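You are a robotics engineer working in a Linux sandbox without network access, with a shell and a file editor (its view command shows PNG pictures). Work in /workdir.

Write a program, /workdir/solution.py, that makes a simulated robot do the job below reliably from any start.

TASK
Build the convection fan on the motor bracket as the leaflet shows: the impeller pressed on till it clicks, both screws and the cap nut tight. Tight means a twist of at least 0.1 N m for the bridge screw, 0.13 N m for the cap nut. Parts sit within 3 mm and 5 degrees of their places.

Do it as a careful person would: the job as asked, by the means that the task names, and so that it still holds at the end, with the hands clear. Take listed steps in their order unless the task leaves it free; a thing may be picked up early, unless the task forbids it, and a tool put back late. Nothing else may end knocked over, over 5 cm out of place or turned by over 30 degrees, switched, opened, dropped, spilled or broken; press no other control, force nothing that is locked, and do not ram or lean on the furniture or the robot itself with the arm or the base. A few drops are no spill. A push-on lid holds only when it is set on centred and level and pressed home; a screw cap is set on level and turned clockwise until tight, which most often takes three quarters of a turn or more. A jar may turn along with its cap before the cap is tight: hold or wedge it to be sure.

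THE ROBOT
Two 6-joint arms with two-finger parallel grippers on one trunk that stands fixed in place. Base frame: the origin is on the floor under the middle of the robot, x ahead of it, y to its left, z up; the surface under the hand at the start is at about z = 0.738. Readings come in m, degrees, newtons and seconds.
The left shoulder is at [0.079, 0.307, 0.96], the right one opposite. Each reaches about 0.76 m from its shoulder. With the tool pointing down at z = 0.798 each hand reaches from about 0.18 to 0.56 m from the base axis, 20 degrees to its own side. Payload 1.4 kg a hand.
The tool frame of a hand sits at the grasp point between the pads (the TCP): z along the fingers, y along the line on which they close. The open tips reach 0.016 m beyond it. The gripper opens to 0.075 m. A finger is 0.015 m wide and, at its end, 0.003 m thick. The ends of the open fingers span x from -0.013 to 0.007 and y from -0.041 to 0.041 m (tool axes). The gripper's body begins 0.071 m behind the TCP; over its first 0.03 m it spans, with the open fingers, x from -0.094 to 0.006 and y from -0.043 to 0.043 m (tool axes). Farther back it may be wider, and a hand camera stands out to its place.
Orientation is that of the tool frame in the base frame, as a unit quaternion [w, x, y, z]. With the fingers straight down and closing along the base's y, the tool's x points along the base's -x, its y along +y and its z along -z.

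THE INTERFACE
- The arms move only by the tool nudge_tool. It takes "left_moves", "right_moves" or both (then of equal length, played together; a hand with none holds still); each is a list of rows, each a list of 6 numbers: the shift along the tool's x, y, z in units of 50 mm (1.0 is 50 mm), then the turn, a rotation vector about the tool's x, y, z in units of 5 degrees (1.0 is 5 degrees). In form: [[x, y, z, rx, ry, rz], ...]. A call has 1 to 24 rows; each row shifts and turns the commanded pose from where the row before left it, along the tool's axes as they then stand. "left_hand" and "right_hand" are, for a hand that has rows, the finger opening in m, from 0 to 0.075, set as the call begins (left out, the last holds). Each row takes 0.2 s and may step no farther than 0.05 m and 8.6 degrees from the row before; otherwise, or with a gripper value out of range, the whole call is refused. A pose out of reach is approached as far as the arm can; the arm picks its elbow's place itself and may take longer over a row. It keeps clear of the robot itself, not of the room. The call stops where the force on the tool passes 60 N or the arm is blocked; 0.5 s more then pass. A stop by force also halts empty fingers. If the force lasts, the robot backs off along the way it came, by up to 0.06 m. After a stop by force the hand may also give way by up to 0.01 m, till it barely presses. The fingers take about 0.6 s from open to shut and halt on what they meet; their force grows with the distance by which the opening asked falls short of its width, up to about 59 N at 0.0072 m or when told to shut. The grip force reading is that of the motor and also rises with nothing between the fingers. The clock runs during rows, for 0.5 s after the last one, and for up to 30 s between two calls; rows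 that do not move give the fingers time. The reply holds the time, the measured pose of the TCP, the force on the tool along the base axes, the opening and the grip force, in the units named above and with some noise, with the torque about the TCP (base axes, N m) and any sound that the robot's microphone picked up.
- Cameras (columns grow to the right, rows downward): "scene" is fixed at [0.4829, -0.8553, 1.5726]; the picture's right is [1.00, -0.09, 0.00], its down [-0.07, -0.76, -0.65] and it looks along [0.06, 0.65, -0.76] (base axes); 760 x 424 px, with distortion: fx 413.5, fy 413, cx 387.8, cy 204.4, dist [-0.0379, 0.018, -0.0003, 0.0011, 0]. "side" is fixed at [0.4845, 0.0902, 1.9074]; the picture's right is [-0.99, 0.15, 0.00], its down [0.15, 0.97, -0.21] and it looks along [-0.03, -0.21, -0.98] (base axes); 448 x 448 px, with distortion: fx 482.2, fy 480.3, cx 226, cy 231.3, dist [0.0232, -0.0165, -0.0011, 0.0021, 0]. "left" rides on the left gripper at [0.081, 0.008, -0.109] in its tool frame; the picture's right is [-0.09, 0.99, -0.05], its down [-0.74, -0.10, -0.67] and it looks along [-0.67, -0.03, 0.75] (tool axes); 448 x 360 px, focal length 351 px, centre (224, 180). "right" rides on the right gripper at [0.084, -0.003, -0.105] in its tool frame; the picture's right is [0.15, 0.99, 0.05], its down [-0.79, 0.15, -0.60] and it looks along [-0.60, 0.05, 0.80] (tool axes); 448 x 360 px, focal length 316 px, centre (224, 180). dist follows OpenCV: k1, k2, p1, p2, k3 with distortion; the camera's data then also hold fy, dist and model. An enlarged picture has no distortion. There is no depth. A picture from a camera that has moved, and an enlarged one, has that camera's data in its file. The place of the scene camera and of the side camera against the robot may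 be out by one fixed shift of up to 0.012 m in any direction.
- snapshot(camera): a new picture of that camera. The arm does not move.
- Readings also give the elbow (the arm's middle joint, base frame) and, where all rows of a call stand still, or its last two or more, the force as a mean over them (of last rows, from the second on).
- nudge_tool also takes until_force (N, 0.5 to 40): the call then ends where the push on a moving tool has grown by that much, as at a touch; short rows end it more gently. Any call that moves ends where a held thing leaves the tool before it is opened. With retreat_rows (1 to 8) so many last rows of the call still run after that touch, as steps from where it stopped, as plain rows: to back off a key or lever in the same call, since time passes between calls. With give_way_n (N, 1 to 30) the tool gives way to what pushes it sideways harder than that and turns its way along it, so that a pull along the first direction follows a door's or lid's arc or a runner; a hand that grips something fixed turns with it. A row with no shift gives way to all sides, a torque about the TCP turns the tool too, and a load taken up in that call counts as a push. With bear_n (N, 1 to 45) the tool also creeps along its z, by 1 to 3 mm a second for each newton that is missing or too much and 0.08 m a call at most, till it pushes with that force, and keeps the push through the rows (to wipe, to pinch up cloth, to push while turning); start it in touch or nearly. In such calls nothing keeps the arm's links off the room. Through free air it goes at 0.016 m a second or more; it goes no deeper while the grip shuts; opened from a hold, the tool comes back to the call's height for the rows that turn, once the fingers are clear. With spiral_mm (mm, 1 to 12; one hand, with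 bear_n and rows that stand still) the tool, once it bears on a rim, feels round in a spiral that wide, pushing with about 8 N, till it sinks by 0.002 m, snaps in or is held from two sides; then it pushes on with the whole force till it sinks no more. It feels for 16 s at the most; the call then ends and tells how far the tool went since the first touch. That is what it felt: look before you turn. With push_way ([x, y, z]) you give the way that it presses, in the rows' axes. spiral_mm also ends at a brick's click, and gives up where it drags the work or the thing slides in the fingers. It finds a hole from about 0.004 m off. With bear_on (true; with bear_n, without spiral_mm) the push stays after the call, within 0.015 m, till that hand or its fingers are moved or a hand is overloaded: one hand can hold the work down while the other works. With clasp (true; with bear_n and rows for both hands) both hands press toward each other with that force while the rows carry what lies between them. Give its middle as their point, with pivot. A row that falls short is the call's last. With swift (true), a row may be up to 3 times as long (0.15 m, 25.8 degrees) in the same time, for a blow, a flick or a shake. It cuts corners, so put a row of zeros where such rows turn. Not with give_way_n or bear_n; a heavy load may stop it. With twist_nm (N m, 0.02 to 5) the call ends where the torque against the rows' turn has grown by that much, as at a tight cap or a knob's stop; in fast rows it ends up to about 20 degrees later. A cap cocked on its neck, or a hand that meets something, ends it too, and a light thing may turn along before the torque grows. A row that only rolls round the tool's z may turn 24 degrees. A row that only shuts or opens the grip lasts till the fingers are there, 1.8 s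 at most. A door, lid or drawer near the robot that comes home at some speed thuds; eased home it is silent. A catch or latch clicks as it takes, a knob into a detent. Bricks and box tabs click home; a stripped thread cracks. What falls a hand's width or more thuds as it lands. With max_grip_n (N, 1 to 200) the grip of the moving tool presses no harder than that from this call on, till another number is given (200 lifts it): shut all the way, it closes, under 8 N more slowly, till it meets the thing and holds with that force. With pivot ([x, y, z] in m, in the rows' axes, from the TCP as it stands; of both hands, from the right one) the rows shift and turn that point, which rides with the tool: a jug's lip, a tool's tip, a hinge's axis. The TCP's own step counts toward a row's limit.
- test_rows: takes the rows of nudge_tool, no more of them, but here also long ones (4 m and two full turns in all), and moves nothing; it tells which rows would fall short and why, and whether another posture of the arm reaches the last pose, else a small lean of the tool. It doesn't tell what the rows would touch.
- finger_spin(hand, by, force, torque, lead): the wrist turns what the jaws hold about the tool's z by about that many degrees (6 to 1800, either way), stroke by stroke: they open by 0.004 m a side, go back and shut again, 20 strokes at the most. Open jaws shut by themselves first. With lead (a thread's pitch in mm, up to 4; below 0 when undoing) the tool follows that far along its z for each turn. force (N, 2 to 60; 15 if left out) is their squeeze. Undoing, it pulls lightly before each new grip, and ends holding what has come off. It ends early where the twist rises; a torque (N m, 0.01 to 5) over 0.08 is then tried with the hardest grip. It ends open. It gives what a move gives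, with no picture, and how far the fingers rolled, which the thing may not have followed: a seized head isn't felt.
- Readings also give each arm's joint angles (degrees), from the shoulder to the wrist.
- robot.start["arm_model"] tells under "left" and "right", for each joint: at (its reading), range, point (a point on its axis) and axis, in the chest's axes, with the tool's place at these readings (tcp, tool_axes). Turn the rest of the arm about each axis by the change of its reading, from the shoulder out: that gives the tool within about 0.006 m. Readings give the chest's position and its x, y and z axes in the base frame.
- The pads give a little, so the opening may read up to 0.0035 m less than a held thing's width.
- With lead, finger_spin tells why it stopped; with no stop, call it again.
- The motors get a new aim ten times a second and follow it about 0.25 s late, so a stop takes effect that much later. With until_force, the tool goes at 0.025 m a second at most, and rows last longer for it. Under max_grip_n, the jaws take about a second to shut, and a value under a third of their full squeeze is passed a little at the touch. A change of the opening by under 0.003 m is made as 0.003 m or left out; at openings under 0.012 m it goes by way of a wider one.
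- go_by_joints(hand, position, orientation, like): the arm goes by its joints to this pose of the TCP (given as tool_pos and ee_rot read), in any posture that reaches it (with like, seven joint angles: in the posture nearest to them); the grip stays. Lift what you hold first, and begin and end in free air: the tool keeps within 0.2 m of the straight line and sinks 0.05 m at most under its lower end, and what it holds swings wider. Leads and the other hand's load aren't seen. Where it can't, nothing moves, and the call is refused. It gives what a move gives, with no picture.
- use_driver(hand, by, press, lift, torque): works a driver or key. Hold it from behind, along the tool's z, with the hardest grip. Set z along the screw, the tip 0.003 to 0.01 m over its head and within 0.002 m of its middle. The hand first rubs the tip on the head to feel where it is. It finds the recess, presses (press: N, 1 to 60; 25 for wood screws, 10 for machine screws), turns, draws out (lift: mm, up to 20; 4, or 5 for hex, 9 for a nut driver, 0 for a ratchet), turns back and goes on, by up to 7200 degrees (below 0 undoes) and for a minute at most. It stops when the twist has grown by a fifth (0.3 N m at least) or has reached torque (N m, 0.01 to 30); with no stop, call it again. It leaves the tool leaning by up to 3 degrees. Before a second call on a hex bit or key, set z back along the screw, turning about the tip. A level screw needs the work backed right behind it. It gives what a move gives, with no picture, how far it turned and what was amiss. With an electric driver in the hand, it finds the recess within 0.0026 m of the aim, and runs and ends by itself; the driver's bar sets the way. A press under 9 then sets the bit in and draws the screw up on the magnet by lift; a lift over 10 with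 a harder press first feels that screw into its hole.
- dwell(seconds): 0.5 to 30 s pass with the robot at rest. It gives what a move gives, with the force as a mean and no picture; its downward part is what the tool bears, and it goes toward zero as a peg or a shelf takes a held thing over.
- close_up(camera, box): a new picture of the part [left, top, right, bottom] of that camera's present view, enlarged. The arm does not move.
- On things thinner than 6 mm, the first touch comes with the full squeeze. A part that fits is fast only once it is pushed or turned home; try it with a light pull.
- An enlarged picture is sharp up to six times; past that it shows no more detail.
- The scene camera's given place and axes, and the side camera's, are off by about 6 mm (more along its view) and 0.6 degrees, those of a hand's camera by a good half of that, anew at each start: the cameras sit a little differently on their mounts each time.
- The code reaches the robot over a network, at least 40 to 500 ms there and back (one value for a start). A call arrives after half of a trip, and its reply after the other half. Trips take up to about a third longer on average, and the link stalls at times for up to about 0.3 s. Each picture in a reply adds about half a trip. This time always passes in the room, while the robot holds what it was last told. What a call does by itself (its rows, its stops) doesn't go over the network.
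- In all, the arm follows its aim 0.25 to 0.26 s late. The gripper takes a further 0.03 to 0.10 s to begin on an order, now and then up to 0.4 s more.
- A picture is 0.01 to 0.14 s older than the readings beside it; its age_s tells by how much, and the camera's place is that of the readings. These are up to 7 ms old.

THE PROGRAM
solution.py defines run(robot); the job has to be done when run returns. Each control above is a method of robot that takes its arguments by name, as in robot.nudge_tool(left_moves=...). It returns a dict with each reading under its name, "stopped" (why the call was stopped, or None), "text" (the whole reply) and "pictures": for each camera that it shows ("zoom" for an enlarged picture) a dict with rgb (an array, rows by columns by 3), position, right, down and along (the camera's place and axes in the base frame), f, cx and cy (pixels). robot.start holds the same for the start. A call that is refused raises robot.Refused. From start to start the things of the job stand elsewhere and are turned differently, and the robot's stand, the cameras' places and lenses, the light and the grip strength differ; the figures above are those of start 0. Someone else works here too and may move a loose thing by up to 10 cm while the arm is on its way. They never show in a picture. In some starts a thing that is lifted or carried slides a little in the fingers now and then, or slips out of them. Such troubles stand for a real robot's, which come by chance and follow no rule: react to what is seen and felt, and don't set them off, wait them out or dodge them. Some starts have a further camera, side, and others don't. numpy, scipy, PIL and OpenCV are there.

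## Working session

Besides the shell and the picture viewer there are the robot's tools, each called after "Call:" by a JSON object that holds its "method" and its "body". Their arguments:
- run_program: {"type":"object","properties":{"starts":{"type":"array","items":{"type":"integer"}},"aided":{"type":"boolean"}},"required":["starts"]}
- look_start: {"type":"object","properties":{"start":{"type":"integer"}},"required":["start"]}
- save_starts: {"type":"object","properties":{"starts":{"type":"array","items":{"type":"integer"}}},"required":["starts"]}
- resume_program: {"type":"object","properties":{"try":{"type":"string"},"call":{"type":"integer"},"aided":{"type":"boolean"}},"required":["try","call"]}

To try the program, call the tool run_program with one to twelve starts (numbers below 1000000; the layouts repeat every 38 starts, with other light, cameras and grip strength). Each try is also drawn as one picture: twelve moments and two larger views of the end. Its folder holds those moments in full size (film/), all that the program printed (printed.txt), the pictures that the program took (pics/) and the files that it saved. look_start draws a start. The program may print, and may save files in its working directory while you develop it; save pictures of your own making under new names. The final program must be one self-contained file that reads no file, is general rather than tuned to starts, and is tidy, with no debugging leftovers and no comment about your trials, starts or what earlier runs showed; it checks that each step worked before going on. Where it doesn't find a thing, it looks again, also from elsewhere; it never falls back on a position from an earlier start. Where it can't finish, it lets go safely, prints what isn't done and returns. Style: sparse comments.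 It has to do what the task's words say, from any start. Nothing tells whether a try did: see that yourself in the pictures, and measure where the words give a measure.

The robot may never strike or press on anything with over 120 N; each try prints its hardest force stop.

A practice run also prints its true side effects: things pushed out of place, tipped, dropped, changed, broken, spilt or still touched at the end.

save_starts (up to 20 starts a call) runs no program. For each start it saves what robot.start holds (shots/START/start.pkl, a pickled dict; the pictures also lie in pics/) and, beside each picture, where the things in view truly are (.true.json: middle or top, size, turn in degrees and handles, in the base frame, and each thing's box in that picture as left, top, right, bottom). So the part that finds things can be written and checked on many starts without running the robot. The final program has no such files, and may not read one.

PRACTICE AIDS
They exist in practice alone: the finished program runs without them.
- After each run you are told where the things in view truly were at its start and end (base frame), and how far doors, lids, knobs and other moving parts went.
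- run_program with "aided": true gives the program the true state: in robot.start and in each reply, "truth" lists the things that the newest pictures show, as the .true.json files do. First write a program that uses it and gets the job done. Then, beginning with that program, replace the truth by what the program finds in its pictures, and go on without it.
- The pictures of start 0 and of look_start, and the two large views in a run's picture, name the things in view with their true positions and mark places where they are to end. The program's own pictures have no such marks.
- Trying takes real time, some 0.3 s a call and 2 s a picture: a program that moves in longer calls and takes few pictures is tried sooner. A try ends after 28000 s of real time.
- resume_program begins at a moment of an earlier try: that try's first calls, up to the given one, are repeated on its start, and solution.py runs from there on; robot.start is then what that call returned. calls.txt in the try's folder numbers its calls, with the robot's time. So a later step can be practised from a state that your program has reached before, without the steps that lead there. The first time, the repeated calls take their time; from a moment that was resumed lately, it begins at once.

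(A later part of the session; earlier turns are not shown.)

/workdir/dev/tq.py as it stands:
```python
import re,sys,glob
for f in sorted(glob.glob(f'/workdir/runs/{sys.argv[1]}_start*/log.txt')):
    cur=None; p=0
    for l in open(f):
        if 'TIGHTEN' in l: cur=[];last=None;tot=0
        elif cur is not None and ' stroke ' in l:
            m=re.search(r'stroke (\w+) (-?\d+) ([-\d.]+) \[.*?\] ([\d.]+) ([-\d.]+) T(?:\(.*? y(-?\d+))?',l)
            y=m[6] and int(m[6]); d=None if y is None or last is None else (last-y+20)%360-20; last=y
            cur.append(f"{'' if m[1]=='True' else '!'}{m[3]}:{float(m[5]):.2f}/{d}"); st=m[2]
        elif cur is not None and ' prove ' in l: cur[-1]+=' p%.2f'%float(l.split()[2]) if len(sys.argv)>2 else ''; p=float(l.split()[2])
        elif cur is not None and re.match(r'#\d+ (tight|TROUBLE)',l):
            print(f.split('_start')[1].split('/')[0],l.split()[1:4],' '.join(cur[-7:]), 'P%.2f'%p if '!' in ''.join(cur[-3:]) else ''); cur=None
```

```bash
cd /workdir; sed -n 262,452p src/j_skills.py
```

```text
        def cost(way):
            arm, slant, contact, shift = way
            return (40 * abs(norm((thing.place() + shift - arm.base)[:2]) - 0.38) + 30 * max(0.04 - room(shift), 0)
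                    + slant[1] ** 2 + 600 * abs(np.cross(contact, shift)[2]) / norm(shift)
                    + sum(spaces[arm].cost(at(*way[:3], end), 0, 8 * MM) for end in (0, shift, UP * 0.03)))
        slants = itertools.product(np.arange(-60, 61, 10) * DEG, [*TILTS, 60 * DEG], np.arange(-90, 91, 30) * DEG)
        stances = sorted(itertools.product(self.arms, slants),
                         key=lambda stance: spaces[stance[0]].cost(at(*stance, 0), 0, 8 * MM) + stance[1][1] ** 2)[:50]
        ways = [(arm, slant, *stroke(way, slant[1], aside * MM)) for way in [rot(UP * turn)[0] for turn in TURNS]
                if min(room(way * k * 9 * MM) for k in (1, 2, 3, 4)) >= min(room(0 * way), 4 * MM) - brush
                for arm, slant in stances for aside in (-5, 0, 5)]
        best = min(ways, key=cost, default=None)
        if best is None or cost(best) == np.inf or rise > 0.02:
            return False
        arm, way, shift = best[0], best[:3], best[3]
        say('DRAW', thing.kind, arm.side, np.array(way[1]) / DEG, way[2] / MM, shift / MM, cost(best), tr(thing.kind))
        self.travel(arm, at(*way, UP * 0.03), SHUT)
        if not self.look(arm, thing, thing.doubt(deviations(6, 0, 0, 6), pivot=thing.middle), np.pi):
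            self.examine(None, thing)
            self.travel(arm, at(*way, UP * 0.03), SHUT)
        arm.relax()
        arm.go(at(*way, UP * 4 * MM), 5 * MM)
        arm.trim(TIP, apply(at(*way, UP * 4 * MM), TIP), MM, tries=3)
        arm.go(at(*way, -UP * MM), 2 * MM, free=False)
        say('draw', (apply(arm.pose(), TIP) - thing.place()) / MM, arm.reply[arm.side + '_contact_force'], tr(thing.kind))
        arm.go(at(*way, shift), 3 * MM, free=False, push=0.5)
        say('drawn', (apply(arm.pose(), TIP) - thing.place()) / MM, arm.reply[arm.side + '_contact_force'], tr(thing.kind))
        thing.fix(self.top, pose(0.5 * shift) @ thing.pose())
        thing.loosen(thing.doubt(deviations(6, 0.3, 0.1, 3), pivot=thing.middle))
        self.withdraw(arm)
        self.examine(arm, thing, 11)
        return True


def plumb(point, turn):
    """The tool's pose with the fingers straight down and their tips at a point."""
    return pose(point, hand_axes(turn)) @ pose(-TIP)


class Spinner:
    """Turns a screw or the nut with the fingers, stroke by stroke."""

    def __init__(self, arm, seat, spot, turns, opening):
        self.arm, self.seat, self.spot, self.turns, self.opening = arm, seat, spot, turns, opening
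        self.shift, self.idle = np.zeros(3), [0.04] * 4

    def route(self):
        return [self.arm.joints(plumb(self.spot + self.shift, turn)) for turn in self.turns]

    def twist(self):
        return self.arm.torque - np.mean(self.idle)

    def holding(self):
        """Whether the part is between the jaws. If so, it has drawn them toward its axis, and the strokes follow."""
        T, held = self.arm.pose(), self.arm.width > self.opening - 0.014
        pull = T[:2, 1] * (T[:2, 1] @ (apply(T, TIP) - self.spot - self.shift)[:2])
        self.shift[:2] = np.clip(self.shift[:2] + 0.5 * held * pull, -4 * MM, 4 * MM)
        return held

    def regrip(self, route):
        arm = self.arm
        if len(self.idle) % 4 == 0:
            arm.relax()
        arm.grip(self.opening, 1)
        arm.follow([q for q in route[:0:-1] if q[5] < arm.q[5]] + route[:1], rest=0, free=False)
        self.idle.append(-arm.torque)
        arm.trim(TIP, np.append((self.spot + self.shift)[:2], apply(arm.pose(), TIP)[2]), 1.3 * MM, lower=False, tries=2)
        arm.grip(0, 2)
        say('regrip', apply(inv(arm.pose()), self.spot + self.shift) / MM, self.shift / MM, round(arm.width / MM, 1), arm.reply[arm.side + '_grasp_force'])
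        if not self.holding():
            raise Trouble('the fingers find nothing to turn')

    def dragged(self):
        """Whether the twist has been enough to push the whole fan aside."""
        return norm((apply(self.arm.pose(), TIP) - self.spot - self.shift)[:2]) > 9 * MM

    def stroke(self, wary=False, **stop):
        """Turns once through the sector; if wary, bit by bit. Tells whether the twist has risen."""
        arm, start, route = self.arm, self.arm.q[5], self.route()
        for part in np.array_split(route, len(route) // 3 if wary else 1):
            risen = not arm.follow(list(part), rest=0, free=False, **stop) or self.twist() > 0.16 or self.dragged()
            if risen:
                break
        self.seat.turned += arm.q[5] - start
        say('stroke', not risen, round((arm.q[5] - start) / DEG), round(self.seat.turned / TURN, 2), (apply(arm.pose(), TIP) - self.spot) / MM, round(arm.width / MM, 1), arm.torque, rel(self.seat.part), tr('rotor')[:1] and tr('rotor')[0][1], tr('bracket'))
        return self.holding() and risen

    def drive_screw(self):
        """Turns until the twist has been ample for some strokes; the fingers may slip before it is felt."""
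        seat, work = self.seat, 0
        last = max(6.2 * TURN, seat.turned + TURN)
        while work < 0.33 and seat.turned < last and len(self.idle) < 80:
            self.regrip(self.route())
            before = seat.turned
            if self.stroke() and seat.turned < 3.3 * TURN and len(self.turns) > 9:
                self.turns = self.turns[:-1]  # so early, it is the hand that meets something
            work = max(work + (seat.turned - before) * (min(self.twist(), 0.19) - 0.06), 0) * (seat.turned > 4.7 * TURN)
            self.shift[2] = np.clip(self.shift[2] - 0.5 * (apply(self.arm.pose(), TIP) - self.spot)[2], -2 * MM, 2 * MM)
            seat.felt |= work > 0.08

    def drive_nut(self):
        """Turns until the twist stops the hand, and then tries in small steps whether the nut stands an ample twist."""
        seat, firm = self.seat, 0
        last = max(8 * TURN, seat.turned + 1.5 * TURN)
        while firm < 2 and seat.turned < last and len(self.idle) < 60:
            self.regrip(self.route())
            late = seat.turned > 3.5 * TURN
            if self.stroke(late, twist_nm=0.14 if late else 0.25):
                firm += 2 if late and self.dragged() else self.firmness()
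        seat.felt |= firm > 0

    def firmness(self):
        stops, twists = self.route()[max(len(self.turns) // 2 - 3, 0):][:7], []
        self.regrip(stops)
        for q in [q for pair in zip(stops, stops[1:]) for q in np.linspace(*pair, 3)[1:]]:
            self.arm.follow([q], free=False)
            twists.append(self.twist())
            say('prove', twists[-1], rel(self.seat.part), tr('rotor')[:1] and tr('rotor')[0][1], tr('impeller'))
            if twists[-1] > 0.21 or self.dragged():
                return 2
        return int(np.mean(twists[-4:]) > 0.12)


class Fitter(Hands):
    """Threads parts on to the fan, presses them home and turns them tight."""

    def __init__(self, robot):
        super().__init__(robot)
        self.mounted = {}

    def inspect(self, arm, guide, rim, cameras=()):
        """Measures the held part and what stands round the rim that it is to meet. Tells whether any of that was seen."""
        thing = arm.held
        middle = thing.place(thing.middle * [1, 1, min(1, 0.02 / thing.middle[2])])
        centre, radius = (middle + rim) / 2, norm(middle - rim) / 2 + min(thing.size, 0.06) + 4 * MM
        view = self.zoom(arm.side, centre, radius)
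        self.check_held(arm, view)
        seen = self.measure_others(view, rim, radius + 0.03, thing, guide, arm)
        for camera in cameras:
            view = self.zoom(camera, centre, radius)
            self.measure(view, thing, least=0.55)
            seen += self.measure_others(view, rim, radius + 0.03, thing)
        return bool(seen)

    def wiggle(self, arm, T, size):
        """Leans lightly downward and shakes the held part to and fro about the tool pose T."""
        q, rows = arm.joints(T), []
        down, keyed = arm.downward(PAD)[0], arm.held.kind in KEYED
        for k, (a, b) in enumerate([(1, 0), (0, 1), (1, 1), (1, -1)]):
            for side in (1, -1):
                way = np.array([0, 1, 0, a * side, b * side, keyed * side * (-1) ** (k // 2)])
                shift = way * [0, 0, 0, size / 0.24, size / 0.2, size / 0.3] + down * (2 + k) * MM
                rows += arm.rows_to(arm.command(q + shift, way)) + [STILL]
        arm.send(rows + arm.rows_to(arm.command(q)))

    def touch(self, arm, guide, spot, over):
        """Learns the held part's height by setting it down on a spot of the guide."""
        thing = arm.held

        def height():
            return (thing.place() - guide.place(spot))[2:]
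        arm.go(over(guide.place(spot), 5 * MM), 5 * MM)
        for depth in np.arange(2, 15, 3) * MM:
            arm.go(over(guide.place(spot), -depth), 2 * MM, free=False)
            say('touch', (thing.place() - guide.place(spot)) / MM, arm.reply[arm.side + '_contact_force'])
            if arm.reply[arm.side + '_contact_force'][2] > 2.2 or height() > 5.5 * MM - depth:
                self.belief.fade(arm.wobble[:3], 1, np.eye(3) * (height() / 2) ** 2)
                self.belief.learn(height, thing.slots() + guide.slots(), np.eye(1) / (0.3 * MM) ** 2)
                return arm.rise(4 * MM, 2 * MM)
        raise Trouble(f'the {guide.kind} is not felt under the {thing.kind}')

    def centre(self, arm, point, over, tolerance):
        yaw = bearing(over(point, 0)[:3, 1]) if arm.held.kind in KEYED else None
        arm.trim(arm.held.local()[:3, 3], point, tolerance, yaw, False)

    def thread(self, arm, seat, over):
        """Brings the held part over the seat's rim, and feels it on."""
        thing, guide, space = arm.held, self.mounted[seat.guide], Space(self, arm)

        def rim():
            return guide.place(seat.rim)

        def depth():
            return (rim() - thing.place())[2]
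        heights = self.mounted['bracket'].place()[2] + seat.top - rim()[2] + np.array([0.015, 0.04, 0.06, 0.08])
        self.travel(arm, max((over(rim(), height) for height in heights), key=lambda T: (
            slack(arm.joints(T)) > 0, min(space.hand_room(T, arm.width), 9 * MM))))
        if not (self.inspect(arm, guide, rim()) or self.inspect(arm, guide, rim(), self.fixed) or arm.hold.tries > 1):
            raise Trouble('the fan is not in sight')
        arm.relax()
```

```bash
cd /workdir; for s in 65 67 68 76 77 78 79 80 81 82 83 84; do echo == $s; grep -E "rebed|bedded|slid |seated" runs/049_start$s/printed.txt | grep -B2 -A1 -E "bedded" | grep -v '^--' | cut -c1-170; done
```

```text
== 65
== 67
== 68
== 76
== 77
== 78
== 79
== 80
== 81
== 82
== 83
== 84
```

```bash
cd /workdir; cat lg.sh win.sh sm.sh dev/bed.py; ls runs/049_start81 | head -20
```

```text
#!/bin/bash
# lg.sh START [RUN] ; F=1 keeps fits
R=$(ls -d /workdir/runs/$2*_start$1 | tail -1); P="  fit|  trim|^ +[~^]+$"; [ -n "$F" ] && P=" none$|  trim|^ +[~^]+$"
grep -v -E "$P" $R/log.txt | sed 's/np.float64//g; s/\(\.[0-9][0-9]\)[0-9]*/\1/g; s/  */ /g' | cut -c1-${W:-170}
#!/bin/bash
# win.sh START RUN FROM TO
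/workdir/lg.sh $1 $2 | awk -F'[# ]' -v a=$3 -v b=$4 '$2>=a && $2<=b' | grep -v "CHECKP\|torque grew" | sed 's/Style(x=\([-0-9.]*\), z=\([-0-9.]*\).*)/S(\1,\2)/' | cut -c1-${C:-170}
#!/bin/bash
# sm.sh RUN : one summary per start
for d in /workdir/runs/$1_start*; do
  L=$d/log.txt
  echo "== ${d##*_start}: seated $(grep -c 'seated True' $L) tight $(grep -c 'tight True True' $L) picks $(grep -c ' PICK' $L) $(grep -E 'DONE|GAVE UP|^[A-Za-z]*Error' $L | head -1 | cut -c1-90) $(grep ' real ' $L | sed 's/\.[0-9]*//g')"
  grep TROUBLE $L | sed 's/ TROUBLE the//; s/ \[.*//; s/stopped in row.*hand)://; s/; the commanded.*//; s/is not where it should be/lost/' | tr '\n' ';' | cut -c1-${W:-600}; echo
done | grep -v '^$'
import re,sys,glob
rows=[]
for r in sys.argv[1:]:
  for d in sorted(glob.glob(f'runs/{r}_start*')):
    L=open(d+'/log.txt').read().replace('np.float64','').split('\n')
    m=None
    for i,l in enumerate(L):
        if 'MOUNT screw' in l: m=l
        if ' slid ' in l: sl=l
        if 'bedded' in l:
            nx=next((x for x in L[i:] if ' seated ' in x or 'unseen' in x or 'TROUBLE' in x),'')
            f=lambda s:re.sub(r'\s+',' ',re.sub(r'(\.\d)\d+',r'\1',s))
            q=[float(v) for v in m.split('q')[-1].strip(' []').split()]
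            print(d[5:].replace('start',''), 'sh',m.split('short')[1].split()[0][:3], 'F',f(sl.split('] [')[1].split(']')[0]), f(l.split('bedded')[1]), '|', f(nx.split(' ',1)[1])[:12], f(nx[nx.rfind('T('):]))
calls.txt
f0005.jpg
f0006.jpg
f0007.jpg
f0008.jpg
f0009.jpg
f0010.jpg
f0011.jpg
f0012.jpg
f0013.jpg
f0014.jpg
f0015.jpg
f0016.jpg
f0017.jpg
f0018.jpg
f0019.jpg
f0020.jpg
f0021.jpg
f0022.jpg
f0023.jpg
```

```bash
cd /workdir; for s in 65 67 68 76 77 78 79 80 81 82 83 84; do echo == $s; ./lg.sh $s 049 | grep -E "rebed|bedded|slid |seated"  | grep -B1 -A1 -E "bedded" | grep -v '^--' | grep -v slid| cut -c1-150; done
```

```text
== 65
#552 bedded [-0.28 -0.84 1.77] T(-26,-0,60 y98 t3)
#557 seated True [-26. -0.18 56.53] [-0.04 -0.07] T(-26,-1,57 y98 t0)
#771 rebed [ 0.64 -1.11 1.27] [1.3, -0.9, -1.2] T(26,0,59 y-31 t1)
#778 bedded [-1.11 -1.1 3.08] T(27,-0,62 y-30 t2)
#784 seated True [26.05 1.72 56.37] [-0.6 1.33] T(26,0,57 y-92 t0)
== 67
#617 bedded [-0.63 1.71 1.19] T(-27,2,60 y13 t2)
#622 seated True [-26.81 0.26 55.89] [0.12 0.33] T(-25,1,57 y3 t0)
#896 rebed [1.23 0.21 1.57] [-0.1, -0.6, -1.8] T(26,-0,59 y72 t1)
#902 bedded [0. 0.2 3.47] T(25,-1,61 y72 t1)
#908 seated True [26.1 0.21 56.82] [ 0.66 -0.01] T(25,0,57 y142 t0)
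== 68
#585 bedded [ 0.09 -0.47 0.31] T(-27,-0,58 y-100 t1)
#591 seated True [-25.91 -0.53 56.41] [ 0.02 -0.12] T(-27,-0,57 y-100 t0)
#834 bedded [0.24 0.28 0.8 ] T(27,0,57 y33 t1)
#839 seated True [25.93 -0.19 55.24] [0.14 0.21] T(26,-1,57 y33 t0)
== 76
#462 rebed [ 1.84 -0.45 2.89] [0.0, -0.4, 1.7] T(-25,2,63 y-108 t0)
#469 bedded [ 0.17 -0.17 4.07] T(-27,0,64 y-108 t1)
#474 seated True [-25.89 0.11 55.59] [ 0.02 -0.06] T(-26,-0,56 y-107 t0)
#656 bedded [-1.02 0.63 0.79] T(27,-0,59 y73 t1)
#662 seated True [26.01 0.18 55.75] [-0.19 -0.23] T(26,0,56 y60 t0)
== 77
#451 rebed [ 0.87 -0.82 1.86] [-1.6, 1.7, -0.5] T(-27,-1,60 y69 t1)
#457 bedded [-0.03 -0.09 2.95] T(-26,-0,61 y68 t0)
#463 seated True [-25.94 0.01 56.34] [-0.04 -0.17] T(-26,-0,57 y68 t0)
#723 bedded [ 0.93 -0.12 -1.08] T(26,0,57 y-85 t0)
#728 seated True [25.77 -0.09 56.63] [-0.03 -1.32] T(26,0,57 y-85 t0)
== 78
#459 rebed [-0.08 -1.59 2.59] [-0.6, 0.7, 0.9] T(-25,-1,63 y-165 t1)
#466 bedded [-0.69 0.25 3. ] T(-26,1,64 y-166 t2)
#472 seated True [-25.92 -0.09 56. ] [-0.07 0. ] T(-26,1,57 y-165 t0)
#681 bedded [-0.18 -0.74 0.92] T(26,-2,62 y-60 t2)
#686 seated True [26.05 -0.11 54.53] [-0.01 -0.16] T(26,-1,57 y-60 t0)
== 79
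#500 bedded [0.22 0.24 3.36] T(-25,-0,61 y47 t1)
#505 seated True [-26.24 -0.13 56.62] [ 0.34 -0.95] T(-26,0,57 y61 t0)
#724 bedded [-0.26 -0.33 1.97] T(26,-1,59 y91 t0)
#734 seated False [26.91 -2.54 50.42] [-4.51 17.45] T(26,1,57 y112 t18)
#768 bedded [ 0.46 0. -0.08] T(26,-2,59 y156 t17)
#778 seated False [25.93 0.86 56.59] [-10.2 -16.66] T(24,-2,57 y149 t20)
#844 bedded [ 0.01 -0.47 0.69] T(26,1,58 y-90 t0)
#850 seated True [25.93 -0.05 56.75] [0.63 0.17] T(26,1,57 y-91 t0)
== 80
#502 bedded [ 0.02 0.02 -0.84] T(-26,-0,57 y-48 t0)
#508 seated True [-25.96 0.17 56.74] [-0.02 -0.09] T(-26,-0,57 y-48 t0)
#758 rebed [1.27 1.1 1.69] [-0.5, -0.4, 3.2] T(27,1,60 y27 t0)
#765 bedded [0.61 0.93 3.69] T(28,-1,63 y27 t1)
#774 seated False [25.68 1.98 57.2 ] [ 7.34 -18.97] T(27,-2,58 y26 t21)
#832 rebed [-4.76 -2.6 1.66] [0.1, -0.2, 0.7] T(28,-1,58 y27 t21)
#839 bedded [-3.53 -1.97 1.46] T(28,-1,59 y27 t21)
#846 seated True [27.74 -1.97 57.57] [ 0.5 -0.49] T(28,-1,58 y27 t24)
== 81
#495 rebed [-1.75 0.29 2.33] [-2.5, 0.8, 2.2] T(-25,-1,60 y96 t2)
#502 bedded [0.07 0.29 3.06] T(-26,2,60 y96 t1)
#512 seated False [-27.8 0.67 57.88] [ 16.87 -16.68] T(-26,-2,57 y58 t25)
#578 bedded [0.73 0.98 0.4 ] T(-28,-1,59 y117 t39)
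#593 seated False [-24.75 -1.37 57.65] [-17.96 14.12] T(-26,0,57 y118 t27)
#623 bedded [ 0.28 2.05 -1.14] T(-26,-0,57 y162 t0)
#629 seated True [-26.17 -0.5 56.63] [-0.44 -0.07] T(-26,-0,57 y162 t0)
== 82
#554 bedded [0.02 0.15 3.6 ] T(-26,-1,62 y19 t0)
#559 seated True [-25.81 0.02 55.97] [-0. -0.27] T(-25,0,57 y18 t0)
#765 bedded [-0.28 -0.37 1.47] T(26,1,60 y49 t2)
#771 seated True [26.09 1.07 56.3 ] [-0.34 0.37] T(27,0,57 y46 t0)
== 83
#639 rebed [ 0.4 -1.29 2.13] [0.1, 0.8, 1.4] T(-27,-0,62 y28 t1)
#646 bedded [-0.08 0.02 3.17] T(-26,-1,62 y28 t1)
#651 seated True [-25.78 0.27 54.43] [-0.03 0.09] T(-26,-1,56 y40 t0)
#865 bedded [1.4 0.29 0.42] T(25,-0,58 y-43 t1)
#871 seated True [25.64 0.5 56.21] [-0.08 0.28] T(26,1,56 y-44 t0)
== 84
#495 bedded [-2.2 0.63 -1.22] T(-26,-0,58 y-141 t2)
#501 seated True [-26.09 0.02 55.64] [ 0.12 -0.11] T(-26,-0,57 y-140 t0)
#707 bedded [1.18 1.27 0.31] T(26,-0,58 y61 t0)
#712 seated True [25.34 0.08 55.31] [-0.38 -0.17] T(26,-0,57 y61 t0)
```

```bash
cd /workdir; python3 dev/bed.py 048 | cut -c1-130; python3 dev/tq.py 049 | tail -40
```

```text
048_47 sh 0.0 F 0.7, -1.5, 4.3  [0.0 0.7 1.2] T(-26,1,59 y75 t1) | seated True  T(-26,-0,57 y101 t0)
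048_47 sh 0.0 F 0.1, 0.4, 1.8  [-0.8 -0.3 1.2] T(26,-0,60 y-135 t1) | seated True  T(26,-0,57 y-135 t0)
048_50 sh 0.0 F -1.9, 1.1, 3.2  [ 0.8 0.1 -1.2] T(-26,-0,57 y164 t0) | seated True  T(-26,-0,57 y164 t0)
048_50 sh 0.0 F 0.3, 0.2, 1.5  [2.5 1.3 0.2 ] T(27,0,58 y37 t5) | seated True  T(26,0,57 y37 t0)
048_51 sh 0.0 F 1.5, 0.8, -0.8  [-0.8 0.5 0.4] T(-27,0,58 y-127 t3) | seated True  T(-26,-0,57 y-127 t0)
048_51 sh 0.0 F -3.2, 2.6, 4.6  [0.2 0.5 0. ] T(26,0,58 y166 t2) | seated True  T(25,-0,57 y166 t0)
048_53 sh 0.0 F 2.5, -0.1, 5.6  [-3.1 -1.4 1.5] T(-27,3,59 y128 t8) | seated False T(-25,2,57 y132 t26)
048_55 sh 0.0 F -1.1, -0.1, 3.0  [0.4 0.4 0.7] T(-26,-1,58 y-2 t2) | seated True  T(-25,0,56 y2 t0)
048_55 sh 0.0 F 0.0, 0.0, 1.4  [ 0.4 0.3 -0.0] T(26,-1,58 y-79 t3) | seated True  T(26,-1,56 y-79 t0)
048_56 sh 0.0 F 0.2, 1.6, 3.6  [-0.5 -0.4 1.3] T(-26,0,58 y91 t0) | seated True  T(-26,0,56 y91 t0)
048_56 sh 0.0 F -2.7, -1.8, 5.6  [-0.4 -0.5 -1.3 ] T(25,0,56 y12 t0) | seated True  T(25,0,56 y12 t0)
048_57 sh 0.0 F -3.1, 2.9, 5.0  [-0.0 -0.6 -0.1] T(-25,-0,57 y-72 t0) | seated True  T(-25,-0,57 y-72 t0)
048_57 sh 0.0 F 1.9, -1.9, 4.2  [0.0 0.6 1.9] T(25,-0,60 y-1 t1) | seated True  T(26,0,57 y1 t0)
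048_59 sh 0.0 F 4.1, -0.6, 5.4  [ 0.1 -0.8 0.8 ] T(-25,0,60 y25 t4) | seated True  T(-26,0,57 y28 t0)
048_59 sh 0.0 F -0.1, -0.8, 1.9  [ 0.0 -1.3 0.2] T(26,0,58 y-32 t2) | seated True  T(26,0,57 y-32 t0)
048_61 sh 0.0 F 0.2, 2.1, 3.3  [ 0.1 -0.2 -0.0] T(-26,1,58 y-59 t3) | seated True  T(-26,-1,56 y-59 t0)
048_61 sh 0.0 F 0.6, -1.9, 5.7  [-0.3 0.4 1.1] T(26,-0,60 y26 t1) | seated True  T(27,1,56 y28 t0)
048_63 sh 0.0 F 1.4, 0.0, 4.1  [0.1 1.0 2.2] T(-24,0,59 y129 t2) | seated True  T(-27,0,56 y112 t0)
048_63 sh 0.0 F 0.8, -1.4, 1.9  [ 1.9 -1.3 3.2] T(27,1,62 y-65 t1) | seated True  T(26,0,56 y-64 t0)
048_64 sh 0.0 F -1.3, 0.6, 1.6  [ 0.6 -0.7 0.9] T(-24,0,59 y124 t1) | seated True  T(-25,0,57 y85 t0)
048_64 sh 0.0 F -3.3, 3.2, 6.6  [ 0.0 -0.6 0.6] T(25,-0,59 y-117 t1) | seated True  T(25,-0,57 y-117 t0)
65 ['tight', 'True', 'True'] 3.82:0.10/85 4.04:0.08/85 4.27:0.07/85 4.49:0.03/83 4.72:0.11/86 4.94:0.20/80 !5.16:0.30/43 P0.00
65 ['tight', 'True', 'True'] 4.09:0.03/80 4.3:0.06/78 4.51:0.07/78 4.71:0.06/78 4.92:0.15/77 5.12:0.18/77 !5.32:0.38/11 P0.00
65 ['tight', 'True', 'True'] 3.68:0.02/189 !3.71:0.02/8 4.2:0.03/237 4.69:0.01/187 5.18:0.01/189 !5.21:0.01/8 !5.23:0.06/54 P0.28
67 ['TROUBLE', 'the', 'screw'] 4.22:0.11/62 !4.38:0.18/61 4.54:0.07/61 4.7:0.11/60 4.86:0.18/58 !5.02:0.28/59 !5.18:0.36/52 P0.00
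67 ['TROUBLE', 'the', 'fingers'] 3.3:0.18/116 3.6:0.14/118 3.9:0.13/117 4.2:0.15/116 4.5:0.18/119 4.8:0.12/117 !5.1:0.33/114 P0.00
67 ['TROUBLE', 'the', 'nut'] 2.77:0.05/230 3.26:0.05/190 3.75:0.03/189 4.24:0.04/191 4.74:0.05/191 5.23:0.01/189 !5.58:0.37/138 P0.27
68 ['tight', 'True', 'True'] !4.22:0.20/61 !4.38:0.21/63 4.55:0.08/60 4.71:0.10/58 4.87:0.16/61 !5.03:0.22/58 !5.18:0.40/54 P0.00
68 ['tight', 'True', 'True'] 4.19:0.00/69 4.37:0.04/70 4.56:0.04/70 4.74:0.08/71 4.92:0.14/68 !5.09:0.35/67 !5.27:0.53/54 P0.00
68 ['tight', 'True', 'True'] !3.98:0.01/10 4.47:0.02/235 !4.51:0.03/11 !4.53:0.08/55 5.02:0.08/236 !5.04:0.07/8 !5.04:0.03/46 P0.24
76 ['tight', 'True', 'True'] 3.9:0.02/80 4.1:0.04/77 4.31:0.03/78 4.51:0.06/79 4.71:0.12/75 !4.92:0.22/72 !5.12:0.22/29 P0.00
76 ['tight', 'True', 'True'] 3.88:0.04/86 4.11:0.06/87 4.33:0.03/87 4.56:0.03/89 4.79:0.09/87 !5.02:0.20/52 !5.24:0.28/37 P0.00
76 ['tight', 'True', 'True'] 2.98:0.03/236 3.47:0.00/190 3.96:0.05/191 4.46:0.03/189 4.95:0.07/190 5.44:0.06/190 !5.48:0.04/14 P0.26
77 ['TROUBLE', 'the', 'fingers'] 4.3:0.18/60 4.46:0.10/62 !4.61:0.23/58 4.77:0.05/60 !4.92:0.19/58 !5.07:0.24/59 !5.23:0.20/55 P0.00
77 ['TROUBLE', 'the', 'screw'] !4.39:0.24/60 4.55:0.05/63 4.72:0.12/61 4.88:0.09/62 5.05:0.16/62 !5.21:0.32/59 !5.36:0.48/47 P0.00
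77 ['tight', 'True', 'True'] 3.52:0.02/189 4.01:0.03/119 4.5:0.02/190 5.0:0.04/189 5.49:0.01/189 !5.53:0.02/17 !5.55:0.08/55 P0.22
78 ['tight', 'True', 'True'] 4.08:0.09/78 4.29:0.10/79 4.49:0.06/78 4.69:0.11/74 4.89:0.18/68 !5.09:0.20/37 !5.3:0.20/38 P0.00
78 ['tight', 'True', 'True'] 4.09:0.11/85 4.32:0.07/86 4.54:0.04/86 4.77:0.07/87 5.0:0.18/80 !5.22:0.21/41 !5.44:0.23/15 P0.00
78 ['tight', 'True', 'True'] !3.95:0.03/3 4.44:0.02/236 4.93:0.02/192 !4.94:-0.01/5 !4.95:0.03/52 !4.97:0.05/53 !4.98:0.07/51 P0.21
79 ['tight', 'True', 'True'] 4.14:0.03/78 4.35:0.03/79 4.56:0.02/79 4.76:0.07/73 !4.97:0.20/76 !5.18:0.27/44 !5.38:0.29/2 P0.00
79 ['tight', 'True', 'True'] 4.06:0.09/86 4.28:0.08/87 4.51:0.02/86 4.73:0.13/86 4.95:0.16/84 5.18:0.12/37 !5.4:0.23/9 P0.00
79 ['tight', 'True', 'True'] 2.96:0.04/191 3.45:0.03/190 3.94:0.04/190 4.44:0.06/188 4.93:0.05/190 5.42:0.03/190 !5.71:0.38/104 P0.28
80 ['tight', 'True', 'True'] 4.24:0.08/78 4.44:0.12/78 4.64:0.08/78 4.84:0.13/75 !5.04:0.20/75 5.24:0.17/4 !5.44:0.28/11 P0.00
80 ['tight', 'True', 'True'] 4.05:0.01/86 4.27:0.06/85 4.5:0.10/87 4.72:-0.01/84 4.95:0.05/84 !5.17:0.20/84 !5.39:0.35/42 P0.00
80 ['tight', 'True', 'True'] 2.92:0.05/188 3.4:0.04/190 3.89:0.08/189 4.38:0.06/190 4.86:0.05/190 5.35:0.07/190 !5.59:0.20/93 P0.24
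81 ['TROUBLE', 'the', 'screw'] 4.11:0.00/71 4.29:0.05/70 4.48:0.09/71 4.66:0.08/71 4.85:0.17/68 !5.03:0.28/68 !5.2:0.45/43 P0.00
82 ['tight', 'True', 'True'] 3.69:0.09/94 3.94:0.02/94 4.18:0.03/95 4.43:0.06/96 4.68:0.12/94 !4.92:0.25/85 !5.16:0.24/42 P0.00
82 ['tight', 'True', 'True'] 4.64:0.05/71 4.82:0.07/69 5.01:0.14/51 !5.19:0.19/29 5.38:0.11/7 5.56:0.14/5 5.74:0.16/1 
82 ['tight', 'True', 'True'] 3.43:0.04/189 3.92:0.01/190 !3.96:0.06/16 !4.0:0.01/60 4.49:0.07/237 4.98:0.06/191 !5.4:0.29/164 P0.24
83 ['TROUBLE', 'the', 'screw'] 4.03:0.16/78 4.23:0.11/79 4.43:0.07/78 4.64:0.11/77 4.84:0.16/74 !5.04:0.40/76 !5.24:0.54/74 P0.00
83 ['tight', 'True', 'True'] !4.27:0.20/62 4.43:0.14/64 4.59:0.06/62 4.76:0.11/64 4.92:0.17/61 !5.09:0.23/60 !5.24:0.54/28 P0.00
83 ['tight', 'True', 'True'] 2.99:0.03/190 3.48:0.02/189 3.98:0.02/192 !3.99:0.06/5 4.49:0.03/238 4.98:0.02/188 !5.47:0.33/189 P0.22
84 ['TROUBLE', 'the', 'screw'] 3.85:0.12/86 4.08:0.12/86 4.3:0.05/87 4.53:0.07/86 4.76:0.16/86 !4.98:0.25/85 !5.2:0.32/83 P0.00
84 ['tight', 'True', 'False'] 4.21:0.06/22 4.27:0.03/24 4.33:0.06/23 4.39:0.04/23 4.45:0.03/22 4.51:0.05/24 4.57:0.00/23 
84 ['TROUBLE', 'the', 'fingers'] 4.87:0.11/23 4.93:0.18/21 !4.98:0.28/21 !5.04:0.28/21 !5.09:0.35/19 !5.14:0.40/19 !5.2:0.48/14 P0.00
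84 ['tight', 'True', 'True'] 2.93:0.03/191 3.42:0.07/191 3.91:0.02/190 4.4:-0.01/190 4.89:0.01/191 5.38:0.00/190 !5.61:0.34/92 P0.24
```

```bash
cd /workdir; ./win.sh 80 049 840 900 | head -50; echo; ./win.sh 81 049 805 860
```

```text
#844 shifted bracket False
#846 seated True [27.74 -1.97 57.57] [ 0.5 -0.49] T(28,-1,58 y27 t24)
#846 STEADY left ((-0.06), -0.04) [45.84 30. 90. ] 0.48 [-72.05 50.61 -0.67 20.91 -27.01 30.1 ]
#853 steady [-68.17 -45.37 9.15] [0.7, -0.2, 4.5] [([378, -139, 764], -63.0, 0)]
#853 TIGHTEN right -4.44 -92.44
#856 shifted screw False
#862 regrip [ 0.61 -0.77 17.17] [0. 0. 0.] 9.5 60.7
#863 stroke True 81 0.23 [0.78 1.64 0.8 ] 9.5 0.05 T(28,-1,57 y-49 t19) 54.0 [([378, -139, 764], -63.0, 0)]
#867 regrip [ 1.31 -0.01 17.5 ] [ 0.41 0.39 -0.4 ] 9.5 59.9
#868 stroke True 82 0.45 [0.9 1.57 0.66] 9.5 0.1 T(26,0,57 y-107 t0) 54.0 [([378, -139, 764], -63.0, 0)]
#872 regrip [ 0.71 -0.57 17.44] [ 0.65 0.39 -0.73] 9.5 60.1
#873 stroke True 81 0.68 [0.88 1.76 0.89] 9.5 0.12 T(26,0,57 y166 t0) 54.0 [([378, -139, 764], -63.0, 0)]
#877 regrip [ 0.4 -0.92 18.35] [ 0.78 0.67 -1.18] 9.5 60.1
#878 stroke True 81 0.9 [0.79 1.73 0.66] 9.5 0.1 T(26,0,56 y78 t0) 54.0 [([378, -139, 764], -63.0, 0)]
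#883 regrip [ 1.66 0.34 18.34] [ 0.81 1.12 -1.51] 9.5 59.9
#884 stroke True 81 1.13 [0.93 1.48 0.67] 9.5 0.08 T(26,0,56 y-10 t0) 54.0 [([378, -139, 764], -63.0, 0)]
#888 regrip [-0.37 -0.59 18.83] [ 0.86 0.95 -1.84] 9.5 59.7
#889 stroke True 81 1.35 [0.88 2.14 0.38] 9.5 0.11 T(26,0,56 y-98 t0) 54.0 [([378, -139, 764], -63.0, 0)]
#893 regrip [-1.06 0.07 18.55] [ 0.89 1.24 -2. ] 9.5 60.3
#894 stroke True 81 1.57 [0.66 3.18 0.5 ] 9.5 0.1 T(26,0,56 y176 t0) 54.0 [([378, -139, 764], -63.0, 0)]
#898 regrip [ 1.63 0.25 19.02] [ 0.78 1.2 -2. ] 9.5 59.7
#899 stroke True 81 1.8 [0.65 1.45 0.64] 9.5 0.09 T(26,0,55 y89 t0) 54.0 [([378, -139, 764], -63.0, 0)]

#809 unseen T(-26,-1,51 y3 t0)
#809 TROUBLE the screw is not tight yet []
#825 shifted bracket False
#828 tight True True [-26.04 -0.17 51.88] T(-26,-1,51 y3 t0)
#828 PLAN screw inf
#828 halfway screw 3 6.52 inf
#828 PICK screw [478.17 128.49 739.53] left tilt 16.0 room 1.95 cost 5.32 S(0,3.5) q [-21.69 46. 1.67 25.8
#841 pick miss [-1.36 2.56 0.21]
#842 width 9.6 57.6 [([473, 130, 745], -170.0, 76), ([409, 155, 799], 3.0, 0)]
#843 TROUBLE the grip on the screw missed []
#845 PLAN screw inf
#845 halfway screw 3 6.91 inf
#845 PICK screw [478.19 128.52 739.52] left tilt -9.0 room 1.75 cost 5.53 S(0,3.5) q [-24.44 74.5 -51.36 7
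#848 TROUBLE the screw is not where it should be [([512, 113, 748], -85.0, 180), ([409, 155, 799], 3.0, 0)]
#849 SEARCH screw [array([0.47, 0.13, 0.74])] False [([512, 113, 748], -85.0, 180), ([409, 155, 799], 3.0, 0)]
#851 cand screw [506.62 105.98 739.79] 0.94
#852 confirm left screw [523. 108.1 739.77] 0.23 1.00 215 True 0.00 True
#852 confirm left screw [512.46 114.29 753.53] 0.72 1.00 171 True 0.00 True
#852 FOUND screw [512.51 114.26 744.62] -1.0 None [([512, 113, 748], -85.0, 180), ([409, 155, 799], 3.0, 0)]
#852 PLAN screw inf
#852 halfway screw 12 inf inf
#855 TROUBLE the screw cannot be taken where it lies []
#856 PLAN screw inf
#856 halfway screw 12 inf inf
#859 TROUBLE the screw cannot be taken where it lies []
#860 PLAN screw inf
#860 halfway screw 12 inf inf
```

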